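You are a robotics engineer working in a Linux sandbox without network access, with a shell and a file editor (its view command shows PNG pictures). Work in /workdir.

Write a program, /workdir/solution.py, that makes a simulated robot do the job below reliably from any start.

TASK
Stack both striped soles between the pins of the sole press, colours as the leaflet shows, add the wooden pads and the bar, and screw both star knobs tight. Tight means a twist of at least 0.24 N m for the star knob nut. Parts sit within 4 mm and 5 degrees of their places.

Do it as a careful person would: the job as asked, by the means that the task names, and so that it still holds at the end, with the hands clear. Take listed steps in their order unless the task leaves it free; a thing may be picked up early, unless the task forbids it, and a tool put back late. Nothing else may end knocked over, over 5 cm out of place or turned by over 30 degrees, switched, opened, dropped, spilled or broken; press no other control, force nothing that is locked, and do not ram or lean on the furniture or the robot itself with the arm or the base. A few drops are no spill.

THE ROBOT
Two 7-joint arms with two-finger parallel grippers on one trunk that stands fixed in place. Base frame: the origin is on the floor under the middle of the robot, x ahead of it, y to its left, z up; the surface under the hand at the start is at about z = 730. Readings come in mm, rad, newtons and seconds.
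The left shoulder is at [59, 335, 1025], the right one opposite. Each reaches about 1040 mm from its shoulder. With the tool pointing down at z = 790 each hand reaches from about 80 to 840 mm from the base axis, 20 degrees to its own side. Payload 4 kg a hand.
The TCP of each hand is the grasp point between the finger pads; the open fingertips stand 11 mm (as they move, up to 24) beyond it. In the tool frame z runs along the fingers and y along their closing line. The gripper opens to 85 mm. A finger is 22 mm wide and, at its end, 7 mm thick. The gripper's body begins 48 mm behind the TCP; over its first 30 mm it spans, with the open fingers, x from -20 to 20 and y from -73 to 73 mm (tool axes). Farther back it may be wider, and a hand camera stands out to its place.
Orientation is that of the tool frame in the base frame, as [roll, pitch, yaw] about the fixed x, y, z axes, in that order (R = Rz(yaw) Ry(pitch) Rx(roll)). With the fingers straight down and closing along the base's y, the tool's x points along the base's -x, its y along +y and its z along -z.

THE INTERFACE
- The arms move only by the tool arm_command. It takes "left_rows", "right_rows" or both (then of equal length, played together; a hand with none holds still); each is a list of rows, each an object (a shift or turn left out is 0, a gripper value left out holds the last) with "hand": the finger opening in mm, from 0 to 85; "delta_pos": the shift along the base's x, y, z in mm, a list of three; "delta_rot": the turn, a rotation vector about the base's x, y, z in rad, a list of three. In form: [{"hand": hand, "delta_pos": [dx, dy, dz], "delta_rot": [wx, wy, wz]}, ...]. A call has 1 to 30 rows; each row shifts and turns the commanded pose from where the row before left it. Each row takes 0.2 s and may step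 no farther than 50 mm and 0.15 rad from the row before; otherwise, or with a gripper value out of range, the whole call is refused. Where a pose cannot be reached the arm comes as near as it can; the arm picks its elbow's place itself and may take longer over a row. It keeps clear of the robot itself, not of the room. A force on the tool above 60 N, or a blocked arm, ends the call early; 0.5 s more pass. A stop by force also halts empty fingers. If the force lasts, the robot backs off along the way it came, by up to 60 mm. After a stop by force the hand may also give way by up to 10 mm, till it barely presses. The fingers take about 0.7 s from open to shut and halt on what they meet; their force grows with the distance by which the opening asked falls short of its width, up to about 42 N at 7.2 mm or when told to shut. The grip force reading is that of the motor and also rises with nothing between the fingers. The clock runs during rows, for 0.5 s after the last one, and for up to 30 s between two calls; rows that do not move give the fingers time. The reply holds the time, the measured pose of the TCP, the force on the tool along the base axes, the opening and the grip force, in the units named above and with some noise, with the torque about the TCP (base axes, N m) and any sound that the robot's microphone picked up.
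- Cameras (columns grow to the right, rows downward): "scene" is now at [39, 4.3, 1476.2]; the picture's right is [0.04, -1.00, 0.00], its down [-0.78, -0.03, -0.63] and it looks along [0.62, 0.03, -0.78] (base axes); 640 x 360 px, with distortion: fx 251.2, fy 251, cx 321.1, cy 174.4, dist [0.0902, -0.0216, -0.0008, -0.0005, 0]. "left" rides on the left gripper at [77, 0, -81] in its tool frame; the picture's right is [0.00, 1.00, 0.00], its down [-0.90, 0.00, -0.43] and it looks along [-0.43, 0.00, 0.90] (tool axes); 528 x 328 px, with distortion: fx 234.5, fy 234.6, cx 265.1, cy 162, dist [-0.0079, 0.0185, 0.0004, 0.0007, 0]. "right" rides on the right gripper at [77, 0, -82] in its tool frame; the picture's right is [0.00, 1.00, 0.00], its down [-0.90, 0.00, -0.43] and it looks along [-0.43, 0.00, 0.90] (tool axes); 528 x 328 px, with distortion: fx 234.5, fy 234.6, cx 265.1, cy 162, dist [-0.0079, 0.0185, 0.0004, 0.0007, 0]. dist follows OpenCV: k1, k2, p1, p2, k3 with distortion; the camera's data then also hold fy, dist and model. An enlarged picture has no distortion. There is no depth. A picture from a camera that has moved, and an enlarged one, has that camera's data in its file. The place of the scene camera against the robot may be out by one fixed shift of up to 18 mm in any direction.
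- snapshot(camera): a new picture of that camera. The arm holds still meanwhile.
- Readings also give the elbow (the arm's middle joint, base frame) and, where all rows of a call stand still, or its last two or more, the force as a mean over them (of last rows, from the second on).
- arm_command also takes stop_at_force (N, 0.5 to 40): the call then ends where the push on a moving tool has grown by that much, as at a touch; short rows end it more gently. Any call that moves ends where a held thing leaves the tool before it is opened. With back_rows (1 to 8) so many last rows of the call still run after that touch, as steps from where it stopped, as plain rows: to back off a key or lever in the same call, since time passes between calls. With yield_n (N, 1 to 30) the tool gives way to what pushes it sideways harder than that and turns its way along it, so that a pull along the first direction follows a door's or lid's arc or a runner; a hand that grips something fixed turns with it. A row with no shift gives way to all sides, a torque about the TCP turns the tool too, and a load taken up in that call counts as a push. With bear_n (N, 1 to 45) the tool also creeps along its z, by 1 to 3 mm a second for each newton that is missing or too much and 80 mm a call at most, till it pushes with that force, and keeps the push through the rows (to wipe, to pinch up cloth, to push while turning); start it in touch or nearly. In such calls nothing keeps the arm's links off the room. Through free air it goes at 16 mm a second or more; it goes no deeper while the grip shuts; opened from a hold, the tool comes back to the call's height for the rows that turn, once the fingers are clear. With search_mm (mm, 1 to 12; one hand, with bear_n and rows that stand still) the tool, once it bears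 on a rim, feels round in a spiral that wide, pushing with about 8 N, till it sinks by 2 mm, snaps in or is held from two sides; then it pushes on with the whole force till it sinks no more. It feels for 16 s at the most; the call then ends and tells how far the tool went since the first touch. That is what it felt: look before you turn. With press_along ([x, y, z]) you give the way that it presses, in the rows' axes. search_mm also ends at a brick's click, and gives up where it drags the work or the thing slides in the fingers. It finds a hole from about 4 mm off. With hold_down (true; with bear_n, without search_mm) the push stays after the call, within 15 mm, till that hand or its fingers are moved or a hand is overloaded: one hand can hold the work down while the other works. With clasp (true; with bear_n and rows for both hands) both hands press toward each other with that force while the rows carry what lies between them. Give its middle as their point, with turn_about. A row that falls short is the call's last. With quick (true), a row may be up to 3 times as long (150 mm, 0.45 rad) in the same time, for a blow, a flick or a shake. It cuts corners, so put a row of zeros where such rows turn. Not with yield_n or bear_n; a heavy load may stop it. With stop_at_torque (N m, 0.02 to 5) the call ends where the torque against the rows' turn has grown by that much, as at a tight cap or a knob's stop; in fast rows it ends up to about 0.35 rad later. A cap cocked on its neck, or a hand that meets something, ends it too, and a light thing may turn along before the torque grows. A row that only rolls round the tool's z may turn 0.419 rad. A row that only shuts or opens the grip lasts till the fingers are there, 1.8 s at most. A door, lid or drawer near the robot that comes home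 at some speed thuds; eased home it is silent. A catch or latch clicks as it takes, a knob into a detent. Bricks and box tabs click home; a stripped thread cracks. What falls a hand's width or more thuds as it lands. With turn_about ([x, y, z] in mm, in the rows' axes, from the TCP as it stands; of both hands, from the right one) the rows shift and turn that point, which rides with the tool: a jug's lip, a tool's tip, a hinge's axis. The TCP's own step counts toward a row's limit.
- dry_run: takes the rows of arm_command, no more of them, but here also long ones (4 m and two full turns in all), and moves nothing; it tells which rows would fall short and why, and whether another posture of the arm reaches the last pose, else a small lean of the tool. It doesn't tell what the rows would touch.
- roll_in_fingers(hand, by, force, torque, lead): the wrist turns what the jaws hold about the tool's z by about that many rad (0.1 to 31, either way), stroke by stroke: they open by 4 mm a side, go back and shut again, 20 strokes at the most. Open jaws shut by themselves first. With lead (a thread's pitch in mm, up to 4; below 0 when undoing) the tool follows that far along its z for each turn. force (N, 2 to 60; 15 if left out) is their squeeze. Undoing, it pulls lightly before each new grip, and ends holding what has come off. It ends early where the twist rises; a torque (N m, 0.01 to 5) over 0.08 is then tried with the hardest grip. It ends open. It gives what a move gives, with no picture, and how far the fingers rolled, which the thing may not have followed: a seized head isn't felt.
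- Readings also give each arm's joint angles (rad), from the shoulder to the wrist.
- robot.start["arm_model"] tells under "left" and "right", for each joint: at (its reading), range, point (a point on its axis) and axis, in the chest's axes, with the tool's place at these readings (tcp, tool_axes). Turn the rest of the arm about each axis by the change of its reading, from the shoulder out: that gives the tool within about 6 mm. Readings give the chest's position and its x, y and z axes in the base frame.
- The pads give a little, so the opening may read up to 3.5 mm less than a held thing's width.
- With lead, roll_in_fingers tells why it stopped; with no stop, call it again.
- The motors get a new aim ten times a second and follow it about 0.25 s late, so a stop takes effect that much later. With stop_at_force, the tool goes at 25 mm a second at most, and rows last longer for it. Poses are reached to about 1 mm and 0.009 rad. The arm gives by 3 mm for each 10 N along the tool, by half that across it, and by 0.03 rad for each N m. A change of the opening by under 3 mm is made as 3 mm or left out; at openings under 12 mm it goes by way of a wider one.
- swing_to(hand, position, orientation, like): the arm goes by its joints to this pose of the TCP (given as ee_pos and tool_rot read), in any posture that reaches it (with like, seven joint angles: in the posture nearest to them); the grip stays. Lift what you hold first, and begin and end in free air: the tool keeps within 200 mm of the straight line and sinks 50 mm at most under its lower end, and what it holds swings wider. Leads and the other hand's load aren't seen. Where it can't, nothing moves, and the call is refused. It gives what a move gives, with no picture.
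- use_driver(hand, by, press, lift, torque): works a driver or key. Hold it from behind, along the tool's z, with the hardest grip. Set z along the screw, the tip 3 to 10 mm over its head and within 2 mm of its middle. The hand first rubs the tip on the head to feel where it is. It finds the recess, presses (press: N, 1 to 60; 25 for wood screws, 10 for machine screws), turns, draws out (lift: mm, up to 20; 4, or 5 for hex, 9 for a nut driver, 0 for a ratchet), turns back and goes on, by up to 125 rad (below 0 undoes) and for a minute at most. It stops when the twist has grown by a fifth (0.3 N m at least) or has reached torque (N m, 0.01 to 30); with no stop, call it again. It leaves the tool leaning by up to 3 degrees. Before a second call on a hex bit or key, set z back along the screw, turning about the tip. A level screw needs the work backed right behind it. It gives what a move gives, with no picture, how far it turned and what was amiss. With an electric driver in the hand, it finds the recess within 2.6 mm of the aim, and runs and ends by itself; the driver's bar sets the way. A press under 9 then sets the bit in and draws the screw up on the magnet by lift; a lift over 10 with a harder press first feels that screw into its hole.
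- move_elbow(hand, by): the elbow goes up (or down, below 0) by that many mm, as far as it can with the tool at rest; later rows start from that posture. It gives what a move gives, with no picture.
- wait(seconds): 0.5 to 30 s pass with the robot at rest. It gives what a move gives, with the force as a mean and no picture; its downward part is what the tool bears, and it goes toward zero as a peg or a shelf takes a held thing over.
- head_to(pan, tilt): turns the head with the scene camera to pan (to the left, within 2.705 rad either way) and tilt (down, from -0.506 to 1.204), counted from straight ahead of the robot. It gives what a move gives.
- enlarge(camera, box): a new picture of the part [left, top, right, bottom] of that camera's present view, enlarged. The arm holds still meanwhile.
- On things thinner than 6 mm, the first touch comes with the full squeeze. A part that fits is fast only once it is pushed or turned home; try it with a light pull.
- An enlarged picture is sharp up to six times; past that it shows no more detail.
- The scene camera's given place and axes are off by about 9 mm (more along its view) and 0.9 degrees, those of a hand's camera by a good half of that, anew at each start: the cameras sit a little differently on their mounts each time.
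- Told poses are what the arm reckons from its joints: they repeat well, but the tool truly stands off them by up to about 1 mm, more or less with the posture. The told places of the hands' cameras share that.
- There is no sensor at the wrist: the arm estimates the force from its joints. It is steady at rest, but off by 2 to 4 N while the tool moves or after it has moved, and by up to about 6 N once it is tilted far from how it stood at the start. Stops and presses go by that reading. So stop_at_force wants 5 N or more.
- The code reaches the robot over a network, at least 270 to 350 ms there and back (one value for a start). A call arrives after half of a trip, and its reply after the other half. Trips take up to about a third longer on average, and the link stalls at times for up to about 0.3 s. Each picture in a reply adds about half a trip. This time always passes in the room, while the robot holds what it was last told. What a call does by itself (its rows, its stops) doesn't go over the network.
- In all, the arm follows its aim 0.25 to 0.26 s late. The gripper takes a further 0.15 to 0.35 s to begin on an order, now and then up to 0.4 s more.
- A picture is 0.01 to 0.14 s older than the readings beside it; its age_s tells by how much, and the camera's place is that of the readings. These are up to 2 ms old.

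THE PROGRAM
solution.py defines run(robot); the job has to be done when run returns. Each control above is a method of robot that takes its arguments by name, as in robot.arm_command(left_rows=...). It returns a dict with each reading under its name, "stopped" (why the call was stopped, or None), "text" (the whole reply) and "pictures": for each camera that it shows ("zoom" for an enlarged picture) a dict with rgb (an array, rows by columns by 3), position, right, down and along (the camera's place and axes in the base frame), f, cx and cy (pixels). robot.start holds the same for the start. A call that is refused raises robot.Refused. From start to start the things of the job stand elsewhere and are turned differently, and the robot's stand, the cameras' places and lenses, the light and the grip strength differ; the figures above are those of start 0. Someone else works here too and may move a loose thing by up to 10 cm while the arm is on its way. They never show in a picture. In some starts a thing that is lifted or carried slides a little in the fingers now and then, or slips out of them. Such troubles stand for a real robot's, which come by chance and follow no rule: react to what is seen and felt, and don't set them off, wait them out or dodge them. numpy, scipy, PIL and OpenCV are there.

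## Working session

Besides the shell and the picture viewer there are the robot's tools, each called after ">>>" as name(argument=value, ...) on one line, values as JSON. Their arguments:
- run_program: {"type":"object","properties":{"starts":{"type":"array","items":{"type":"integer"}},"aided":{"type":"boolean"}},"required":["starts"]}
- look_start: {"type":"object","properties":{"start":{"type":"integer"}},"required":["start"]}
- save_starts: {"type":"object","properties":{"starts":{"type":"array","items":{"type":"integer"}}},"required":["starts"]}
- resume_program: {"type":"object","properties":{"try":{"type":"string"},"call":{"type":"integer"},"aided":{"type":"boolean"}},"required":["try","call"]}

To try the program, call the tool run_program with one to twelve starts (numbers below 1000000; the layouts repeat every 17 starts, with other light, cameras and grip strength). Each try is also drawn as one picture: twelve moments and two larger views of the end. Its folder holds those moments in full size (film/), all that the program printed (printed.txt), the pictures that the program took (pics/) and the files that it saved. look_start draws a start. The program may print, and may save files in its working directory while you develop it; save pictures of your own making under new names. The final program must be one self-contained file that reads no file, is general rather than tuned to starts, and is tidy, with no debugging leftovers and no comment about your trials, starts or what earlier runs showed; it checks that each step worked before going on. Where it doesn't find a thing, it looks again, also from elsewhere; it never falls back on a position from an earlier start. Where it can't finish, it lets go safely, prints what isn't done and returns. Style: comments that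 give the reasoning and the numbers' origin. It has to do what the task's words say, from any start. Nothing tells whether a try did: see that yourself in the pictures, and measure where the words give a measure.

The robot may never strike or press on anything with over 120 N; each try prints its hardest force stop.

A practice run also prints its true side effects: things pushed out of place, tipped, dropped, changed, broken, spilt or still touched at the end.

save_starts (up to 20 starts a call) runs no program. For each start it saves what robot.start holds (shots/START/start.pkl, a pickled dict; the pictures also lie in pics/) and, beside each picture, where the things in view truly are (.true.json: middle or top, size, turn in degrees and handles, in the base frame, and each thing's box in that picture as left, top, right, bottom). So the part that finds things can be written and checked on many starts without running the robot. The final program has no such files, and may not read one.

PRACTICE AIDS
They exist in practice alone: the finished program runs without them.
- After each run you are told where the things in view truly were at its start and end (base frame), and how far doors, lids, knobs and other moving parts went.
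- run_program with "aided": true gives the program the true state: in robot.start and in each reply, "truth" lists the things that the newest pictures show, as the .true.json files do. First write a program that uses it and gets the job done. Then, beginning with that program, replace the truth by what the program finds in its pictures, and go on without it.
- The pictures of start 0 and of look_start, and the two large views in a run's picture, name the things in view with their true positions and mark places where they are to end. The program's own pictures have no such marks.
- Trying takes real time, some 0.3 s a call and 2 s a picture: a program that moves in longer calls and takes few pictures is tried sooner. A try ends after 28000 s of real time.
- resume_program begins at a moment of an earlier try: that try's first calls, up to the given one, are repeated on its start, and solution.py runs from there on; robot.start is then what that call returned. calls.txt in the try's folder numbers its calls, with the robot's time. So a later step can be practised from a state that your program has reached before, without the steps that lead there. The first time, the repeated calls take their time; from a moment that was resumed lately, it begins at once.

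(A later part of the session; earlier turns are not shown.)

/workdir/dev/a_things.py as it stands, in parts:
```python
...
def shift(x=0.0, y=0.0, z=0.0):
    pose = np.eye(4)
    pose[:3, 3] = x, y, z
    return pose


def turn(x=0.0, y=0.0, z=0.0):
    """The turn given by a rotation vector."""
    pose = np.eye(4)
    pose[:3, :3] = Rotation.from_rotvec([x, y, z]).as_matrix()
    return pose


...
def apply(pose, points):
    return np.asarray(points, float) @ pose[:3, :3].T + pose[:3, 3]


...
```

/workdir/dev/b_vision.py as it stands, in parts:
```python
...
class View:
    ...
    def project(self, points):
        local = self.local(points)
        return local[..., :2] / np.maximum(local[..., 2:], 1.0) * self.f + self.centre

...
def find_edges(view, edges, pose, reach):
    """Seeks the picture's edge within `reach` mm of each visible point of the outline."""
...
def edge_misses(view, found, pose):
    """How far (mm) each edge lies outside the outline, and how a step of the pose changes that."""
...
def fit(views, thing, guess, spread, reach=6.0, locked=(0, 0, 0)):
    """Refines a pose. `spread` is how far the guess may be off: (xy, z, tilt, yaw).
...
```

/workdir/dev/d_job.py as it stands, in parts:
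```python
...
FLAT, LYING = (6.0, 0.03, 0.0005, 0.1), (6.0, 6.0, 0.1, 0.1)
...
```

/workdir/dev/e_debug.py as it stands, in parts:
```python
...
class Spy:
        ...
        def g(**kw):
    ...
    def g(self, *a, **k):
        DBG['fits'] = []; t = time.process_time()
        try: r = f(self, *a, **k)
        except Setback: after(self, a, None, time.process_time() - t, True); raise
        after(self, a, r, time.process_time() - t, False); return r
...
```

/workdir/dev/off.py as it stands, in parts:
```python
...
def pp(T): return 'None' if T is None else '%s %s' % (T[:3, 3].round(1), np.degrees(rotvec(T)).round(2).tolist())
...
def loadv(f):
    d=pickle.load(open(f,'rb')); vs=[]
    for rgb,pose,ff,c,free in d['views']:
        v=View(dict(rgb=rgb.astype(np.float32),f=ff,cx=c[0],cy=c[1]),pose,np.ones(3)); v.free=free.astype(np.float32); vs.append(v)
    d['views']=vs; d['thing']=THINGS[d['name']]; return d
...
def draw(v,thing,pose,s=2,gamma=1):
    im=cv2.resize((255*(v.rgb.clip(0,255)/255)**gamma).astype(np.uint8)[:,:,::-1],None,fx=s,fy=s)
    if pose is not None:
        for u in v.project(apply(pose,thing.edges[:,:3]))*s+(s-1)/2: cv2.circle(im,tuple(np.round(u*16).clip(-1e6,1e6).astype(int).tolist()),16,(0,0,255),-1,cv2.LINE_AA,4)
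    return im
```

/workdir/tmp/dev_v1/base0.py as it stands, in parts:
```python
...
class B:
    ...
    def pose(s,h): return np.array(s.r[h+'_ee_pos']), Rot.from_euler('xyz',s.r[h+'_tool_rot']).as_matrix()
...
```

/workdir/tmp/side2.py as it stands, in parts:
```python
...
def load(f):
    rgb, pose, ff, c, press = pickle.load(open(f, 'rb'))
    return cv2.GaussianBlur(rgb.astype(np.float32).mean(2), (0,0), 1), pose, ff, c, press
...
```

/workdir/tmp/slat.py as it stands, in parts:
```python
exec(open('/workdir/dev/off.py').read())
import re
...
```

```bash
cd /workdir && cat dev/e_debug.py dev/f_extra.py dev/off.py dev/sum.sh dev/knobs.sh
```

```text
# ================= DEBUG =================
import pickle, time, traceback
np.set_printoptions(suppress=True, precision=1, linewidth=220)
DBG = dict(fits=[], n=0, truth=None, t=0, calls=0, overlay=0)
def pp(T): return 'None' if T is None else '%s %s' % (T[:3, 3], np.degrees(rotvec(T)).round(2).tolist())
class Spy:
    def __init__(s, robot): s._r = robot; s.start = robot.start; s.Refused = robot.Refused
    def __getattr__(s, name):
        f = getattr(s._r, name)
        def g(**kw):
            r = f(**kw); DBG['calls'] += 1
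            if 't' in r: DBG['t'] = r['t']
            if r.get('truth') is not None and r.get('pictures'): DBG['truth'] = r['truth']
            if r.get('stopped'): print('   STOP call', DBG['calls'], name, r['stopped'])
            if name == 'roll_in_fingers': print('   ROLL', kw, {k: v for k, v in r.items() if not k.startswith(('left', 'right', 'chest', 'text', 'truth', 'pictures', 'head', 'stops'))}, r[kw['hand'] + '_ee_pos'], r[kw['hand'] + '_joint angles'][6])
            extra = {k: v for k, v in r.items() if not k.startswith(('left', 'right', 'chest', 'text', 'truth', 'pictures', 'head', 'stops', 'stopped', 'fingers', 'strokes')) and k != 't' and 'times' not in k}
            if extra and 'taken' not in extra: print('   EXTRA call', DBG['calls'], extra)
            return r
        return g
_fit = fit
def fit(views, thing, guess, spread, reach=6.0, **k):
    f = _fit(views, thing, guess, spread, reach, **k); DBG['fits'].append((views, thing, f)); return f
def overlay(views, thing, pose, tag):
    for k, v in enumerate(views):
        im = cv2.resize(v.rgb.clip(0, 255).astype(np.uint8)[:, :, ::-1], None, fx=2, fy=2)
        im[cv2.resize(v.free, None, fx=2, fy=2) < .5] //= 2
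        if pose is not None:
            for u in (v.project(apply(pose, thing.edges[:, :3])) * 2 + .5): cv2.circle(im, tuple(np.round(u * 16).astype(int).clip(-1e6, 1e6).astype(int).tolist()), 16, (0, 0, 255), -1, cv2.LINE_AA, 4)
        cv2.imwrite('o%03d_%s%s.jpg' % (DBG['calls'], tag, 'abc'[k] if k else ''), im)
def true_near(thing, pose):
    key = {'bar': 'bar', 'knob': 'knob', 'pad': 'pad'}.get(thing.name.split()[-1]) or thing.name.split()[0]
    c = [t for t in DBG['truth'] or [] if key in t['name']]
    if not c or pose is None: return ''
    mid = apply(pose, [0, 0, -thing.height / 2]); t = min(c, key=lambda t: np.linalg.norm(mid - t['centre']))
    return 'err %s true yaw %s tilt %s' % (mid - t['centre'], t.get('yaw'), t.get('tilt'))
def wrap(cls, name, after):
    f = getattr(cls, name)
    def g(self, *a, **k):
        DBG['fits'] = []; t = time.process_time()
        try: r = f(self, *a, **k)
        except Setback: after(self, a, None, time.process_time() - t, True); raise
        after(self, a, r, time.process_time() - t, False); return r
    setattr(cls, name, g)
def after_look(tag):
    def a(self, args, r, cpu, failed):
        if not DBG['fits']: return
        arm, part = (self.load.arm, self.load.part) if tag == 'hand' else (args[0].arm, args[0]) if tag == 'knob' else args[:2]
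        if tag == 'hand': views, thing, f = DBG['fits'][-1]; f = r[0]
        elif failed or tag == 'knob': views, thing, f = max(DBG['fits'], key=lambda x: x[2].support)
        else: views, thing, f = next(x for x in DBG['fits'][::-1] if x[2].pose is part.pose)
        if tag == 'look' and not failed and DBG['fits'][-1][2] is f and len(DBG['fits']) > 2: print('      free', pp(DBG['fits'][-2][2].pose), '%.2f' % DBG['fits'][-2][2].support)
        print('  [%d t%.0f] %s %s%s sup %.2f n%d' % (DBG['calls'], DBG['t'], tag, part.name + '^' * (thing.righting is not None), ' FAILED' * failed, f.support, len(DBG['fits'])), pp(f.pose), true_near(thing, f.pose),
              ('| hold %s gap %.1f f %.1f' % (pp(r[1] @ DOWN), arm.gap, arm.reading[arm.name + '_finger_force']) if tag == 'hand' and r is not None else ''), '| seat', difference(arm.press @ part.seat, f.pose)[:3])
        overlay(views, thing, f.pose, tag)
        if failed or f.support < 0.8:
            pickle.dump(dict(views=[(v.rgb.astype(np.float16), v.pose, v.f, v.centre, v.free > .5) for v in views], name=part.name + '^' * (thing.righting is not None), fits=[x[2].pose for x in DBG['fits']], tool=arm.pose, gap=arm.gap, seat=arm.press @ part.seat), open('v%03d.pkl' % DBG['calls'], 'wb'))
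    return a
wrap(Job, 'look_at', after_look('look')); wrap(Job, 'look_in_hand', after_look('hand'))
def after_cal(self, a, r, cpu, failed):
    print('CAL', self.name, 'mount err', difference(self.told_mount, self.mount) * [1, 1, 1, 1e3, 1e3, 1e3], 'press', pp(self.press), 'cpu %.1f' % cpu, self.reading[self.name + '_joint angles'])
    by = {}
    for v, th, f in DBG['fits']: by.setdefault(id(v[0]), []).append((v, f))
    for l in by.values():
        v, f = max(l, key=lambda x: x[1].support)
        print('    sup', [round(float(x[1].support), 2) for x in l], '' if failed else difference(self.press, v[0].pose @ inverse(self.told_mount) @ self.mount @ inverse(v[0].pose) @ f.pose) * [1, 1, 1, 1e3, 1e3, 1e3])
wrap(Arm, 'calibrate', after_cal)
def after_survey(self, a, r, cpu, failed):
    print('SURVEY cpu %.1f' % cpu)
    for p in a[0]:
        fs = sorted([round(float(f.support), 2) for v, th, f in DBG['fits'] if th is p.postures[0]], reverse=True)
        print('   ', p.name, pp(p.pose), fs[:6])
wrap(Job, 'survey', after_survey)
def after_overlook(self, a, r, cpu, failed):
    part = a[0]
    if not DBG['fits']: print('OVERLOOK', part.name, a[1], 'nothing'); return
    views, thing, f = max(DBG['fits'], key=lambda x: x[2].support)
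    print('OVERLOOK [%d]' % DBG['calls'], part.name + '^' * (thing.righting is not None), [max([round(float(x[2].support), 2) for x in DBG['fits'] if x[1] is t], default=0) for t in part.postures], a[1], 'sup %.2f n%d' % (f.support, len(DBG['fits'])), pp(f.pose), true_near(thing, f.pose), 'cpu %.1f' % cpu); overlay(views, thing, f.pose, 'over')
wrap(Job, 'overlook', after_overlook)
_see = Job.see_knob
def see_knob(part):
    DBG['fits'] = []
    try: return _see(part)
    finally:
        if DBG['fits']:
            views, thing, f = max(DBG['fits'], key=lambda x: x[2].support)
            print('   K [%d t%.0f] %s sup %.2f n%d yaw %.1f' % (DBG['calls'], DBG['t'], part.name, f.support, len(DBG['fits']), np.degrees(yaw_of(f.pose)) % 72), true_near(thing, f.pose), '| seat', difference(part.arm.press @ part.seat, f.pose)[:3], 'gap %.0f' % part.arm.gap)
            overlay(views, thing, f.pose, 'knob')
            if f.support < 0.8: pickle.dump(dict(views=[(v.rgb.astype(np.float16), v.pose, v.f, v.centre, v.free > .5) for v in views], name=part.name, fits=[x[2].pose for x in DBG['fits']], tool=part.arm.pose, gap=part.arm.gap, seat=part.arm.press @ part.seat), open('v%03d.pkl' % DBG['calls'], 'wb'))
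Job.see_knob = staticmethod(see_knob)
_wr = Arm.wrench
def wrench(self, angle):
    log = []; cmd = self.command
    def c(rows, **k): r = cmd(rows, **k); log.append((round(self.twist, 2), self.gap, self.reading[self.name + '_finger_force'])); return r
    self.command = c
    try: t = _wr(self, angle)
    finally: del self.command
    print('   W [%d] %s %.2f twist %.2f' % (DBG['calls'], self.name, angle, t), [x[0] for x in log], [x[1] for x in log[:-1]], log[-2][2]); return t
Arm.wrench = wrench
def after_grip(self, a, g, cpu, failed):
    if g: print('GRIP', a[0].name, g.arm.name, 'hold', pp(g.hold @ DOWN), 'roll', np.degrees(rotvec(g.roll)), 'cpu %.1f' % cpu, g.arm.reading[g.arm.name + '_joint angles'])
wrap(Job, 'choose_grip', after_grip)
_rr = Job.reach_round
def reach_round(arm, goal, height):
    print('      reach', pp(goal @ DOWN), 'aside %.1f' % DBG['aside'][0], 'room %.1f' % DBG['aside'][1]); _rr(arm, goal, height)
Job.reach_round = staticmethod(reach_round)
_mr = most_room
def most_room(boxes, tool, points):
    r = _mr(boxes, tool, points); DBG['aside'] = difference(tool, r[1])[1], r[0]; return r
def save_state(job, name):
    pickle.dump(dict(arms=[{k: v for k, v in a.__dict__.items() if k not in ('robot', 'reading')} for a in job.arms], parts=[(p.pose, p.done, p.lost) for p in job.parts],
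                     job={k: v for k, v in job.__dict__.items() if k not in ('robot', 'arms', 'parts', 'load')}, pics=job.robot.start['pictures']), open(name, 'wb'))
_add = Job.add
def add(self, part):
    if part.done: return
    print('== %s at call %d t %.0f' % (part.name, DBG['calls'], DBG['t'])); save_state(self, 's%03d.pkl' % DBG['calls']); _add(self, part)
Job.add = add
_run = run
def run(robot):
    spy = Spy(robot)
    try:
        if RESUME:
            s = pickle.load(open(RESUME, 'rb')); spy.start = dict(robot.start, pictures=s['pics']); DBG['calls'] = int(RESUME[-7:-4])
            def resumed(job):
                job.__dict__.update(s['job'])
                for a, d in zip(job.arms, s['arms']): a.__dict__.update(d)
                for p, d in zip(job.parts, s['parts']): p.pose, p.done, p.lost, p.thing = (d + (False,))[:3] + (p.postures[0],)
                Job.survey, survey = (lambda j, p: setattr(Job, 'survey', survey)), Job.survey
            Job.find_press = resumed
        _run(spy)
    except Exception: print(traceback.format_exc())

    if 'truth' in robot.start:
        spy.snapshot(camera='scene'); print('FINAL', [(t['name'].split()[0], t['centre'], t.get('yaw'), t.get('tilt')) for t in DBG['truth'] if any(k in t['name'] for k in ('layer', 'pad', 'bar', 'knob'))])
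    print('\n'.join(' ' * 199 for _ in range(9)))
    print('END calls', DBG['calls'], 't', DBG['t'], 'cpu', time.process_time())

def truth_of(job, part):
    job.robot.snapshot(camera='scene')
    ts = [t for t in DBG['truth'] if part.thing.name in t['name']]
    others = [p.pose for p in job.parts if p.thing.name == part.thing.name and p is not part]
    ts = [t for t in ts if all(np.linalg.norm(np.array(t['centre'][:2]) - o[:2, 3]) > 6 for o in others)]
    return ts[0] if ts else None
def drop(job, part, n):
    for k in range(n):
        try:
            if part.lost: job.find(part)
            grip = job.approach(part); job.pick(part, grip); arm = grip.arm
            if part.thing is KNOB: arm.move(shift(job.press[0, 3] - 135 - arm.pose[0, 3], 0, 0) @ arm.pose)
            part.pose = arm.pose @ inverse(grip.hold)
            arm.grip(arm.gap + 6); job.load = None; arm.command([{}] * 5)
            job.recover(); arm.park(); t = truth_of(job, part)
            print('DROP', part.name, part.pose[:3, 3], t and (t['centre'], t.get('yaw'), t.get('tilt')))
            part.lost = True
            if t is None or t['centre'][2] < 700: return
            job.overlook(part, np.array(t['centre']))
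            if 30 < t['tilt'] < 150 or (part.thing is KNOB and t['tilt'] > 30): pictures(job, part, np.array(t['centre']), 'drop'); part.lost = False; part.pose = shift(*t['centre']); return
        except Setback as e: print('drop test', e); job.recover()
def pictures(job, part, point, tag):
    arm = job.arms[0 if point[1] > 0 else 1]; job.park(but=arm)
    for k, (away, heading, side) in enumerate(((270, 0, 0), (170, 0, 0), (170, 1.5, 0.4))):
        arm.move(arm.viewpoint(point, away, heading, side), opening=85)
        v = arm.look(point + corners_of((-50, -50, -10), (50, 50, 10)))
        pickle.dump(dict(views=[(v.rgb.astype(np.float16), v.pose, v.f, v.centre, v.free > .5)], name=part.name, truth=DBG['truth'], press=arm.press), open('k%03d_%s.pkl' % (DBG['calls'], tag), 'wb'))
        overlay([v], part.thing, None, tag)
def do(self):
    self.persist("press", self.find_press)
    self.persist("survey", self.survey, self.parts)
    left, right = self.parts[-2:]
    drop(self, left, 5); drop(self, self.parts[12], 3)
    # make an overturned knob
    part = right; home = None
    try:
        grip = self.approach(part); home = part.pose; self.pick(part, grip)
        part.thing = KNOB._replace(righting=shift(z=-21) @ turn(x=np.pi) @ turn(z=np.pi / 2)); keep = part.postures
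        part.postures = (OVERTURNED_KNOB._replace(righting=None, handle=KNOB.handle._replace(place=shift(z=-18.5))),)
        try: self.turn_over(part)
        except Setback as e: print('turn', e)
        part.postures = keep
        self.load = self.load._replace(home=shift(self.press[0, 3] - 135, home[1, 3], home[2, 3]) @ turn(z=yaw_of(self.load.home)))
        arm = self.load.arm; arm.move(raised(self.load.home, 110) @ self.load.hold)
        self.put_back(); self.recover(); self.park(); part.thing = KNOB; part.lost = True
        t = truth_of(self, part); print('LAID', t)
        pictures(self, part, np.array(t['centre']), 'over')
        self.persist(part.name, self.put_in, part); self.recover(); self.park(); print('SET', truth_of(self, part))
    except Setback as e: print('test', e)
Job.do = do
import pickle,json,glob,sys,os
sys.path.insert(0,'/workdir/dev')
exec(''.join(open('/workdir/dev/'+f).read() for f in('a_things.py','b_vision.py','c_arm.py','d_job.py')))
from mont import mont
np.set_printoptions(suppress=True,precision=2,linewidth=220)
def pp(T): return 'None' if T is None else '%s %s' % (T[:3, 3].round(1), np.degrees(rotvec(T)).round(2).tolist())
THINGS={p.name+'^'*k:t for p in parts_in_order() for k,t in enumerate(p.postures)}
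def loadv(f):
    d=pickle.load(open(f,'rb')); vs=[]
    for rgb,pose,ff,c,free in d['views']:
        v=View(dict(rgb=rgb.astype(np.float32),f=ff,cx=c[0],cy=c[1]),pose,np.ones(3)); v.free=free.astype(np.float32); vs.append(v)
    d['views']=vs; d['thing']=THINGS[d['name']]; return d
def loadpic(f):
    j=json.load(open(f[:-4]+'.json')); j['rgb']=cv2.imread(f)[:,:,::-1]; return j
def draw(v,thing,pose,s=2,gamma=1):
    im=cv2.resize((255*(v.rgb.clip(0,255)/255)**gamma).astype(np.uint8)[:,:,::-1],None,fx=s,fy=s)
    if pose is not None:
        for u in v.project(apply(pose,thing.edges[:,:3]))*s+(s-1)/2: cv2.circle(im,tuple(np.round(u*16).clip(-1e6,1e6).astype(int).tolist()),16,(0,0,255),-1,cv2.LINE_AA,4)
    return im
#!/bin/bash
# short summary of runs given by number
cd /workdir
for n in "$@"; do for d in runs/${n}_*; do echo "##### $d"; grep -E "^The |^Stopped|^Not done|^END|^FINAL|TWIST|Traceback|Error|STOP|OVERLOOK|FAILED|EXTRA|^CAL" $d/printed.txt | grep -v "twist at the wrist" | cut -c1-700; done; done
#!/bin/bash
# compact log of the knob stage of a run folder
grep -E "^   K |^   W |ROLL|^The |^Not|^Stop|Trace|Error" $1/printed.txt | python -c "
import sys,re
out=[]
for l in sys.stdin:
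    if 'ROLL' in l:
        m=re.search(r\"'hand': '(.).*'force': (\d+).*'stopped': (None|'[^']*'), 't.*rolled': ([-\d.]+).*?\} \[[^,]*,[^,]*, ([\d.]+)\", l); st=m[3]
        out.append('R%s%s:%.2f%s@%s'%(m[1],m[2],float(m[4]),'' if st=='None' else '!' if 'twist' in st else st,m[5][1:]))
    elif l.startswith('   K'):
        m=re.search(r'sup ([\d.]+) n(\d+) yaw ([\d.]+).*seat \[(.*?)\]',l); out.append('K%s(%s)'%(m[3],m[1][1:]+('' if m[2]=='1' else 'n'+m[2])+' z'+m[4].split()[2]))
    elif l.startswith('   W'):
        m=re.search(r'(left|right) ([-\d.]+) twist ([-\d.]+).* ([\d.]+)$',l); out.append('W%s%s=%s'%(m[1][0],'-' if m[2][0]=='-' else '',m[3])); f=m[4]
    else: out.append('\n  >> '+l.strip()[:150]+'\n')
print(' '.join(out))
try: print('grip force',f)
except NameError: pass
"
```

```bash
cd /workdir && ls runs/032_start30/*.pkl | head -60; grep -n "black" runs/032_start30/printed.txt | cut -c1-260 | head -50
```

```text
runs/032_start30/s036.pkl
runs/032_start30/s056.pkl
runs/032_start30/s134.pkl
runs/032_start30/s154.pkl
runs/032_start30/s175.pkl
runs/032_start30/s197.pkl
runs/032_start30/s217.pkl
runs/032_start30/s240.pkl
runs/032_start30/s262.pkl
runs/032_start30/s284.pkl
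runs/032_start30/v052.pkl
runs/032_start30/v074.pkl
runs/032_start30/v081.pkl
runs/032_start30/v083.pkl
runs/032_start30/v086.pkl
runs/032_start30/v088.pkl
runs/032_start30/v090.pkl
runs/032_start30/v093.pkl
runs/032_start30/v095.pkl
runs/032_start30/v097.pkl
runs/032_start30/v100.pkl
runs/032_start30/v102.pkl
runs/032_start30/v104.pkl
runs/032_start30/v107.pkl
runs/032_start30/v109.pkl
runs/032_start30/v114.pkl
runs/032_start30/v116.pkl
runs/032_start30/v130.pkl
runs/032_start30/v134.pkl
runs/032_start30/v307.pkl
runs/032_start30/v318.pkl
runs/032_start30/v329.pkl
runs/032_start30/v340.pkl
runs/032_start30/v351.pkl
runs/032_start30/v362.pkl
runs/032_start30/v373.pkl
16:    left black layer [694.2 212.8 752.5] [-1.32, 0.83, 2.03] [0.99, 0.99, 0.55, 0.38]
17:    right black layer [ 496.6 -466.3  747.2] [0.33, 0.2, 7.28] [1.0, 0.8, 0.0, 0.0]
31:== left black layer at call 36 t 85
32:GRIP left black layer left hold [-23.2   3.4  16.5] [-0.0, 0.0, 3.78] roll [0. 0. 0.] cpu 0.0 [-0.014, 0.204, 0.581, 1.85, -0.127, 1.127, 0.241]
34:  [38 t103] look left black layer sup 0.98 n3 [697.3 213.4 748.4] [-0.0, -0.01, 1.46] err [0.3 0.4 0.4] true yaw 91.0 tilt 180  | seat [147.5 285.6  -0. ]
35:GRIP left black layer left hold [-23.2   3.4  16.5] [-0.0, 0.0, 3.78] roll [0. 0. 0.] cpu 0.0 [0.325, 0.925, 0.365, 1.042, -0.337, 1.241, -0.082]
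37:  [40 t105] look left black layer sup 0.98 n3 [697.3 213.6 748.4] [0.0, -0.01, 1.38] err [0.3 0.6 0.4] true yaw 91.0 tilt 180  | seat [147.5 285.7  -0. ]
39:  [42 t107] look left black layer sup 0.99 n3 [697.4 213.5 748.4] [0.0, -0.0, 1.42] err [0.4 0.5 0.4] true yaw 91.0 tilt 180  | seat [147.6 285.7  -0. ]
41:  [48 t120] hand left black layer sup 0.98 n2 [548.9 -72.1 839. ] [0.21, 0.58, -0.05] err [-0.2 -0.1 -1. ] true yaw 91.0 tilt 179 | hold [-23.2   3.4  18.4] [0.0, -0.32, 3.88] gap 31.9 f 12.3 | seat [-0.6 -0.1 90.7]
42:  [50 t123] hand left black layer sup 0.88 n2 [549.9 -71.9 795.5] [-0.25, 0.02, -0.12] err [-0.1  0.1 -0.5] true yaw 91.0 tilt 180 | hold [-23.6   3.3  18. ] [-0.01, -0.31, 3.94] gap 31.9 f 11.4 | seat [ 0.4  0.1 47.2]
43:  [52 t128] hand left black layer sup 0.73 n32 [550.2 -71.4 751.9] [-0.08, -2.48, 0.61] err [0.4 0.6 2.9] true yaw 91.0 tilt 180 | hold [-23.    2.8  16.2] [-0.09, 1.74, 3.2] gap 31.9 f 11.7 | seat [0.6 0.6 3.6]
45:  [56 t135] look left black layer sup 0.91 n3 [549.9 -72.3 748.4] [0.0, 0.0, 0.97] err [-0.1 -0.3  0.4] true yaw 91.0 tilt 180  | seat [ 0.3 -0.3 -0. ]
46:== right black layer at call 56 t 135
47:GRIP right black layer right hold [-23.2  -3.4  16.5] [-0.0, 0.0, -3.78] roll [ 0.  0. -0.] cpu 0.0 [-1.068, 0.267, -0.724, 1.817, 0.197, 1.134, -0.117]
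49:  [60 t143] look right black layer sup 0.82 n3 [ 495.8 -467.4  748.9] [0.0, -0.01, 7.41] err [-0.2 -1.4  0.9] true yaw -82.0 tilt 0  | seat [ -53.4 -298.6   -0.2]
51:  [62 t146] look right black layer sup 0.95 n3 [ 496.  -467.8  748.9] [0.0, -0.01, 7.36] err [ 0.  -1.8  0.9] true yaw -82.0 tilt 0  | seat [ -53.2 -299.    -0.2]
53:  [68 t160] hand right black layer sup 1.00 n2 [ 550.7 -170.3  841. ] [-0.07, -0.46, -0.17] err [ 0.7 -2.3  0. ] true yaw -91.0 tilt 1 | hold [-23.6  -2.5  17.5] [0.0, 0.11, -3.51] gap 31.9 f 11.1 | seat [ 0.5 -1.4 92.1]
54:  [70 t163] hand right black layer sup 0.94 n2 [ 550.7 -169.7  795.7] [-0.1, 0.03, -0.15] err [ 0.7 -1.7  0.7] true yaw -91.0 tilt 0 | hold [-23.6  -2.5  17.4] [0.0, 0.15, -3.55] gap 31.9 f 11.3 | seat [ 0.6 -0.8 46.8]
55:  [72 t165] hand right black layer sup 0.91 n2 [ 550.1 -168.7  796.2] [-0.09, 0.02, -0.08] err [ 1.1 -1.7  0.2] true yaw -91.0 tilt 0 | hold [-23.6  -2.4  17.4] [-0.0, 0.13, -3.63] gap 31.9 f 11.5 | seat [-0.1  0.2 47.2]
56:  [74 t170] hand right black layer sup 0.72 n32 [ 549.8 -170.   752.6] [-0.22, -1.67, -1.08] err [ 0.9 -3.   2.6] true yaw -91.0 tilt 0 | hold [-23.4  -2.   15.8] [0.05, 1.84, -2.62] gap 31.9 f 11.3 | seat [-0.4 -1.   3.7]
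57:  [78 t176] look right black layer sup 0.83 n3 [ 549.2 -168.7  751.8] [1.42, -3.11, -0.45] err [ 0.4 -0.6  3.8] true yaw -91.0 tilt 0  | seat [-1.   0.2  2.9]
58:The right black layer: it does not sit in its place.
59:GRIP right black layer right hold [-21.5  -3.5  17.2] [0.13, 4.01, -3.78] roll [ 0.  0. -0.] cpu 0.0 [-0.042, 0.717, -0.606, 1.599, 0.468, 0.977, -0.78]
60:  [81 t179] look right black layer sup 0.74 n15 [ 549.  -169.1  752.8] [2.28, -4.19, -0.42] err [ 0.2 -1.   4.8] true yaw -91.0 tilt 0  | seat [-1.2 -0.2  3.9]
62:  [83 t183] look right black layer sup 0.78 n15 [ 550.  -169.3  748.9] [0.0, -0.01, -0.75] err [ 1.  -1.3  0.9] true yaw -91.0 tilt 0  | seat [-0.2 -0.3 -0. ]
63:The right black layer: it has moved.
64:GRIP right black layer right hold [-24.9  -3.3  17.2] [-0.13, -4.01, -3.78] roll [ 0.  0. -0.] cpu 0.0 [-0.094, 0.71, -0.63, 1.623, 0.436, 0.937, -0.742]
66:  [86 t187] look right black layer sup 0.74 n14 [ 549.  -169.   752.9] [2.36, -4.4, -0.36] err [ 0.2 -0.9  4.9] true yaw -91.0 tilt 0  | seat [-1.2 -0.1  4. ]
67:GRIP right black layer right hold [-24.9  -3.3  17.2] [-0.13, -4.01, -3.78] roll [ 0.  0. -0.] cpu 0.0 [-0.021, 0.672, -0.572, 1.682, 0.503, 0.871, -0.841]
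69:  [88 t190] look right black layer sup 0.75 n14 [ 548.2 -168.8  753.2] [-0.25, -5.45, -0.95] err [-0.6 -0.8  5.2] true yaw -91.0 tilt 0  | seat [-2.   0.1  4.3]
71:  [90 t194] look right black layer sup 0.74 n3 [ 549.8 -169.5  748.9] [-0.0, -0.0, -0.79] err [ 0.8 -1.5  0.9] true yaw -91.0 tilt 0  | seat [-0.4 -0.6 -0. ]
72:The right black layer: it has moved.
73:GRIP right black layer right hold [-26.5  -3.2  17.8] [-0.26, -8.02, -3.78] roll [ 0.  0. -0.] cpu 0.0 [0.014, 0.606, -0.527, 1.792, 0.564, 0.733, -0.925]
75:  [93 t197] look right black layer sup 0.74 n14 [ 548.6 -168.9  753.5] [0.21, -5.44, -0.61] err [-0.2 -0.8  5.5] true yaw -91.0 tilt 0  | seat [-1.6  0.1  4.6]
76:GRIP right black layer right hold [-26.5  -3.2  17.8] [-0.26, -8.02, -3.78] roll [ 0.  0. -0.] cpu 0.0 [0.012, 0.628, -0.534, 1.756, 0.543, 0.78, -0.906]
78:  [95 t200] look right black layer sup 0.76 n14 [ 547.7 -169.1  752.3] [5.03, -5.82, -0.05] err [-1.  -0.9  4.4] true yaw -91.0 tilt 0  | seat [-2.5 -0.2  3.4]
80:  [97 t203] look right black layer sup 0.70 n3 [ 549.9 -169.4  748.9] [-0.0, -0.0, -0.83] err [ 0.9 -1.4  0.9] true yaw -91.0 tilt 0  | seat [-0.3 -0.5 -0. ]
81:The right black layer: it has moved.
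82:GRIP right black layer right hold [-28.2  -3.1  18.3] [-0.4, -12.03, -3.77] roll [ 0.  0. -0.] cpu 0.0 [-0.052, 0.564, -0.548, 1.911, 0.606, 0.555, -0.955]
84:  [100 t207] look right black layer sup 0.75 n14 [ 547.8 -168.9  753.5] [3.14, -6.08, -0.74] err [-0.9 -0.7  5.5] true yaw -91.0 tilt 0  | seat [-2.4  0.1  4.6]
85:GRIP right black layer right hold [-28.2  -3.1  18.3] [-0.4, -12.03, -3.77] roll [ 0.  0. -0.] cpu 0.0 [0.023, 0.595, -0.531, 1.829, 0.634, 0.698, -1.002]
87:  [102 t210] look right black layer sup 0.75 n14 [ 547.  -168.8  752.4] [1.02, -6.89, -0.8] err [-1.6 -0.7  4.5] true yaw -91.0 tilt 0  | seat [-3.2  0.2  3.5]
89:  [104 t214] look right black layer sup 0.71 n15 [ 549.9 -169.5  748.9] [-0.0, -0.0, -0.79] err [ 0.9 -1.5  0.9] true yaw -91.0 tilt 0  | seat [-0.3 -0.6 -0. ]
90:The right black layer: it has moved.
91:GRIP right black layer right hold [-23.2  -3.4  16.5] [-0.0, 0.0, -3.78] roll [ 0.  0. -0.] cpu 0.0 [0.075, 0.525, -0.468, 1.983, 0.829, 0.51, -1.234]
92:  [107 t218] look right black layer sup 0.75 n15 [ 548.9 -169.   752.4] [1.77, -4.17, -0.49] err [ 0.1 -0.9  4.4] true yaw -91.0 tilt 0  | seat [-1.3 -0.1  3.4]
93:GRIP right black layer right hold [-23.2  -3.4  16.5] [-0.0, 0.0, -3.78] roll [ 0.  0. -0.] cpu 0.0 [-0.073, 0.737, -0.661, 1.6, 0.518, 0.986, -0.836]
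95:  [109 t221] look right black layer sup 0.74 n14 [ 548.4 -168.8  754.1] [1.74, -5.26, -1.55] err [-0.3 -0.7  6.1] true yaw -91.0 tilt 0  | seat [-1.8  0.2  5.2]
96:  [111 t225] look right black layer sup 0.86 n3 [ 549.1 -169.2  750.3] [0.91, -2.03, -0.63] err [ 0.2 -1.2  2.3] true yaw -91.0 tilt 0  | seat [-1.1 -0.3  1.4]
97:The right black layer: it has moved.
```

```bash
cd /workdir && cat > tmp/t30.py <<'E'
exec(open('/workdir/dev/off.py').read())
def lv(f,name):
    d=pickle.load(open(f,'rb')); d['name']=name; pickle.dump(d,open('/tmp/x.pkl','wb')); return loadv('/tmp/x.pkl')
seat=shift(550.2,-168.95,748.9)@turn(z=np.radians(-0.7))
ims=[]
for n in (81,83,86,88,93,100,107,109):
    d=lv('runs/032_start30/v%03d.pkl'%n,'right black layer'); v=d['views'][0]; th=d['thing']
    f=fit([v],th,seat,FLAT,reach=3); g=fit([v],th,seat,LYING); g2=fit([v],th,seat,LYING,reach=2.5)
    print(n,'flat %.2f'%f.support,pp(f.pose),'free %.2f'%g.support,pp(g.pose),'free2.5 %.2f'%g2.support,pp(g2.pose))
    if n in (81,88):
        e=find_edges(v,th.edges,f.pose,1.0)
        im=draw(v,th,None,s=3,gamma=0.5)
        m,_=edge_misses(v,e,f.pose)
        for t,p,ok,mm in zip(e.target,v.project(apply(f.pose,e.points)),e.found,m):
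            cv2.circle(im,tuple(np.round(p*3+1).astype(int).tolist()),2,(0,255,0) if ok and abs(mm)<0.7 else (0,0,255),-1)
        cv2.imwrite('tmp/q%d.png'%n,im)
E
python tmp/t30.py
```

```text
81 flat 0.59 [ 549.5 -169.7  748.9] [-0.0, -0.0, -0.84] free 0.74 [ 549.  -169.1  752.8] [1.8, -4.23, -0.43] free2.5 0.74 [ 549.  -169.1  752.8] [1.74, -4.21, -0.42]
83 flat 0.78 [ 550.  -169.3  748.9] [0.0, -0.01, -0.75] free 0.78 [ 549.7 -169.3  748.5] [0.53, -0.31, -0.81] free2.5 0.78 [ 549.7 -169.3  748.5] [0.56, -0.3, -0.81]
86 flat 0.58 [ 549.8 -169.5  748.9] [-0.0, -0.0, -0.8] free 0.76 [ 549.  -169.   752.9] [2.06, -4.36, -0.39] free2.5 0.61 [ 549.7 -169.4  747.5] [-0.66, 0.48, -0.84]
88 flat 0.59 [ 549.6 -169.4  748.9] [-0.0, -0.0, -0.81] free 0.74 [ 548.2 -168.8  753.1] [-0.1, -5.33, -0.92] free2.5 0.61 [ 549.4 -169.2  748.4] [-2.05, -0.41, -0.98]
93 flat 0.60 [ 549.8 -169.5  748.9] [-0.0, -0.0, -0.85] free 0.74 [ 548.6 -168.8  753.4] [0.08, -5.32, -0.59] free2.5 0.74 [ 548.6 -168.8  753.4] [0.05, -5.34, -0.61]
100 flat 0.60 [ 549.7 -169.5  748.9] [-0.0, -0.0, -0.79] free 0.75 [ 547.8 -168.8  753.3] [2.25, -6.01, -0.74] free2.5 0.62 [ 549.6 -169.4  747.2] [-0.17, 0.43, -1.07]
107 flat 0.57 [ 549.8 -169.6  748.9] [-0.0, -0.0, -0.81] free 0.76 [ 548.9 -169.   752.4] [1.72, -4.21, -0.53] free2.5 0.74 [ 548.9 -169.   752.3] [1.3, -4.18, -0.49]
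109 flat 0.54 [ 549.6 -169.5  748.9] [-0.0, -0.0, -0.85] free 0.74 [ 548.5 -168.7  753.9] [1.56, -5.01, -1.45] free2.5 0.55 [ 549.6 -169.4  747.6] [-0.48, 0.46, -0.87]
```

View /workdir/tmp/q81.png

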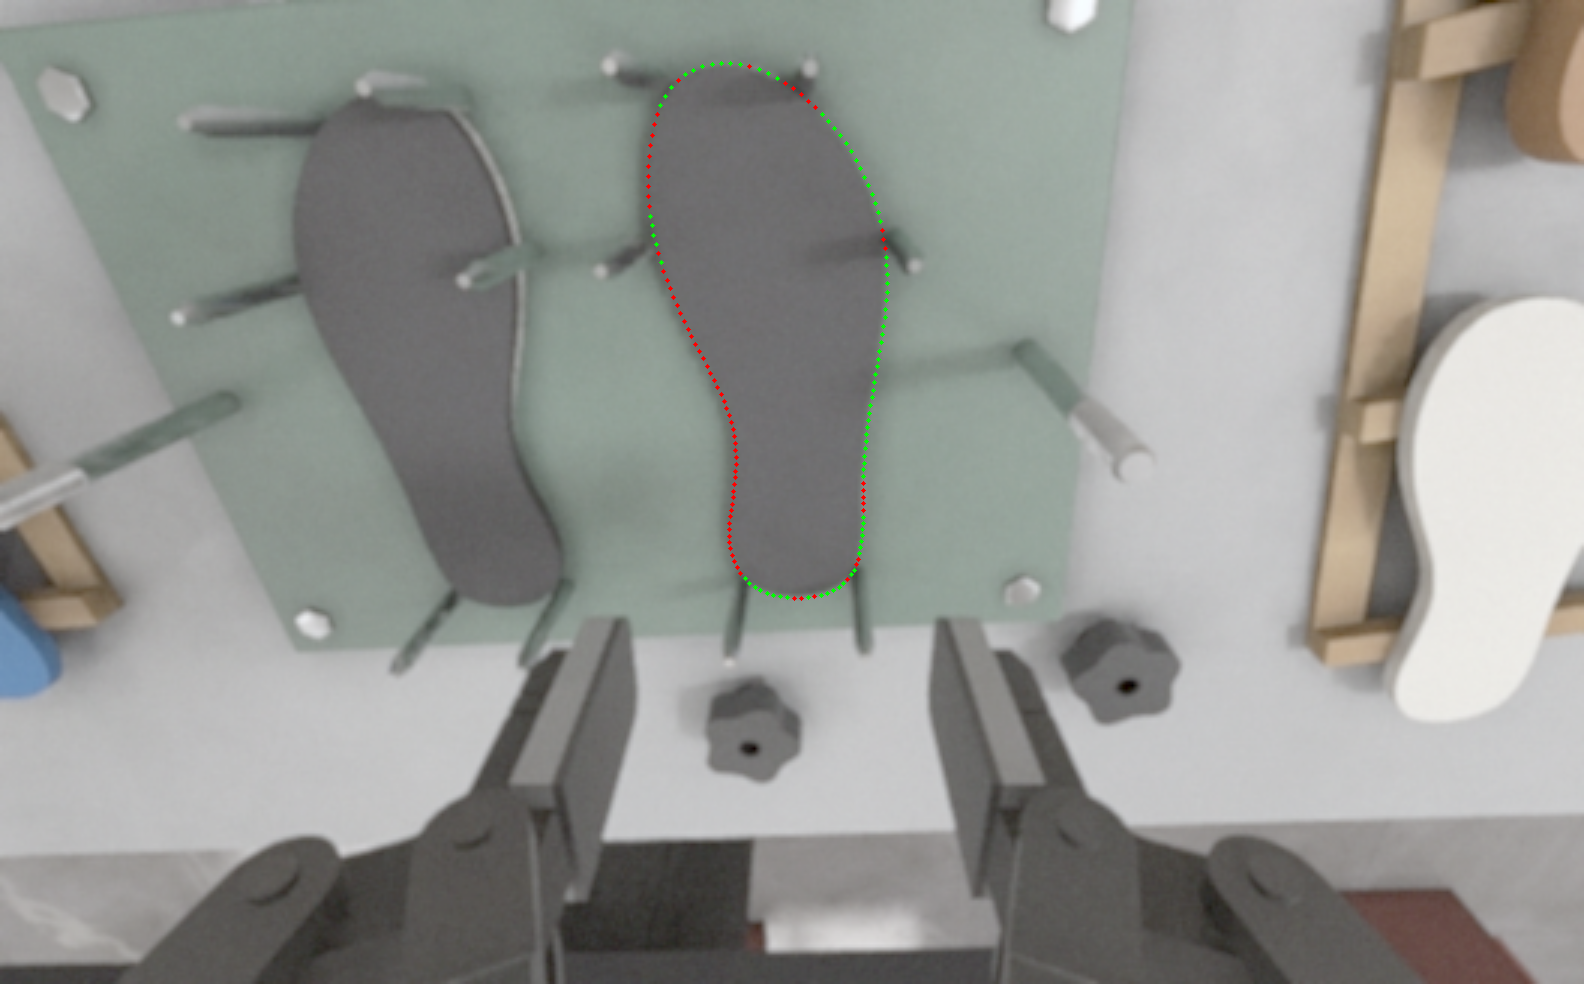

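```bash
cd /workdir && cat >> tmp/t30.py <<'E'
d=lv('runs/032_start30/v081.pkl','right black layer'); v=d['views'][0]; th=d['thing']
f=fit([v],th,seat,FLAT,reach=3)
for reach in (1,3):
    e=find_edges(v,th.edges,f.pose,reach); m,_=edge_misses(v,e,f.pose)
    print(reach,'grain',v.grain,'pixel',e.pixel.mean()); print(np.where(e.found,m,np.nan)[::3].round(1)); print(e.wall[::3].round(1))
print(v.pose[:3,3])
uv=v.project(apply(f.pose,th.edges[:,:3]))
for i in (30,40,50):
    u,w=np.round(uv[i]).astype(int); print(i,uv[i]); print(v.rgb[w,u-6:u+7].T.round(0))
E
python tmp/t30.py | tail -40
```

```text
81 flat 0.59 [ 549.5 -169.7  748.9] [-0.0, -0.0, -0.84] free 0.74 [ 549.  -169.1  752.8] [1.8, -4.23, -0.43] free2.5 0.74 [ 549.  -169.1  752.8] [1.74, -4.21, -0.42]
83 flat 0.78 [ 550.  -169.3  748.9] [0.0, -0.01, -0.75] free 0.78 [ 549.7 -169.3  748.5] [0.53, -0.31, -0.81] free2.5 0.78 [ 549.7 -169.3  748.5] [0.56, -0.3, -0.81]
86 flat 0.58 [ 549.8 -169.5  748.9] [-0.0, -0.0, -0.8] free 0.76 [ 549.  -169.   752.9] [2.06, -4.36, -0.39] free2.5 0.61 [ 549.7 -169.4  747.5] [-0.66, 0.48, -0.84]
88 flat 0.59 [ 549.6 -169.4  748.9] [-0.0, -0.0, -0.81] free 0.74 [ 548.2 -168.8  753.1] [-0.1, -5.33, -0.92] free2.5 0.61 [ 549.4 -169.2  748.4] [-2.05, -0.41, -0.98]
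93 flat 0.60 [ 549.8 -169.5  748.9] [-0.0, -0.0, -0.85] free 0.74 [ 548.6 -168.8  753.4] [0.08, -5.32, -0.59] free2.5 0.74 [ 548.6 -168.8  753.4] [0.05, -5.34, -0.61]
100 flat 0.60 [ 549.7 -169.5  748.9] [-0.0, -0.0, -0.79] free 0.75 [ 547.8 -168.8  753.3] [2.25, -6.01, -0.74] free2.5 0.62 [ 549.6 -169.4  747.2] [-0.17, 0.43, -1.07]
107 flat 0.57 [ 549.8 -169.6  748.9] [-0.0, -0.0, -0.81] free 0.76 [ 548.9 -169.   752.4] [1.72, -4.21, -0.53] free2.5 0.74 [ 548.9 -169.   752.3] [1.3, -4.18, -0.49]
109 flat 0.54 [ 549.6 -169.5  748.9] [-0.0, -0.0, -0.85] free 0.74 [ 548.5 -168.7  753.9] [1.56, -5.01, -1.45] free2.5 0.55 [ 549.6 -169.4  747.6] [-0.48, 0.46, -0.87]
1 grain 0.77073723 pixel 0.8253053044867922
[ 0.3 -0.5  nan  nan  nan -0.5 -0.6  nan  nan  nan  nan  2.1  nan  nan  nan  nan  nan  nan  nan  nan  2.3  nan  0.7 -0.4 -0.6 -0.6 -0.6 -0.5 -0.4 -0.1 -0.1 -0.4 -1.2 -0.4  0.  -0.2 -0.4 -0.2 -0.1 -0.4 -0.4 -0.2 -0.2
 -0.8 -0.4 -0.2 -0.4 -0.2  0.1 -0.8 -0.3 -0.8 -0.2 -0.1]
[0. 0. 0. 0. 0. 0. 0. 0. 0. 0. 0. 0. 0. 0. 0. 0. 0. 0. 0. 0. 0. 0. 0. 0. 0. 0. 0. 0. 0. 0. 0. 0. 0. 0. 0. 0. 0. 0. 0. 0. 0. 0. 0. 0. 0. 0. 0. 0. 0. 0. 0. 0. 0. 0.]
3 grain 0.77073723 pixel 0.8253053044867922
[ 0.3 -0.5  2.4  2.8  2.7  3.3 -0.6  2.7  2.5  2.3  2.3  2.2  2.5  2.8  3.1  3.3  3.4  3.1  3.1  2.5  2.4  2.4  1.3 -0.5 -0.6 -0.6 -0.7 -0.6 -0.5 -0.1 -0.1 -0.4 -1.2 -0.5 -0.1 -0.2 -0.4 -0.2 -0.1 -0.4 -0.4 -0.2 -0.3
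  4.  -0.4 -0.2 -0.4 -0.2  0.   nan -0.4 -0.7 -0.3 -0. ]
[0. 0. 0. 0. 0. 0. 0. 0. 0. 0. 0. 0. 0. 0. 0. 0. 0. 0. 0. 0. 0. 0. 0. 0. 0. 0. 0. 0. 0. 0. 0. 0. 0. 0. 0. 0. 0. 0. 0. 0. 0. 0. 0. 0. 0. 0. 0. 0. 0. 0. 0. 0. 0. 0.]
[ 609.54 -183.8   935.81]
30 [231.42 114.21]
[[73. 72. 69. 62. 57. 51. 46. 45. 47. 47. 49. 49. 49.]
 [88. 85. 80. 73. 66. 56. 50. 48. 47. 48. 49. 48. 50.]
 [78. 76. 72. 65. 59. 52. 46. 46. 47. 47. 48. 48. 49.]]
40 [242.66 138.1 ]
[[72. 67. 59. 53. 49. 49. 48. 50. 51. 49. 50. 51. 50.]
 [85. 79. 70. 61. 56. 53. 50. 50. 49. 48. 49. 50. 49.]
 [77. 72. 62. 54. 50. 49. 48. 50. 52. 48. 50. 52. 50.]]
50 [244.36 161.03]
[[71. 67. 64. 58. 50. 46. 46. 47. 48. 49. 51. 51. 50.]
 [83. 79. 74. 66. 56. 51. 49. 49. 49. 49. 51. 51. 51.]
 [76. 71. 66. 60. 50. 47. 47. 48. 47. 48. 52. 50. 50.]]
```

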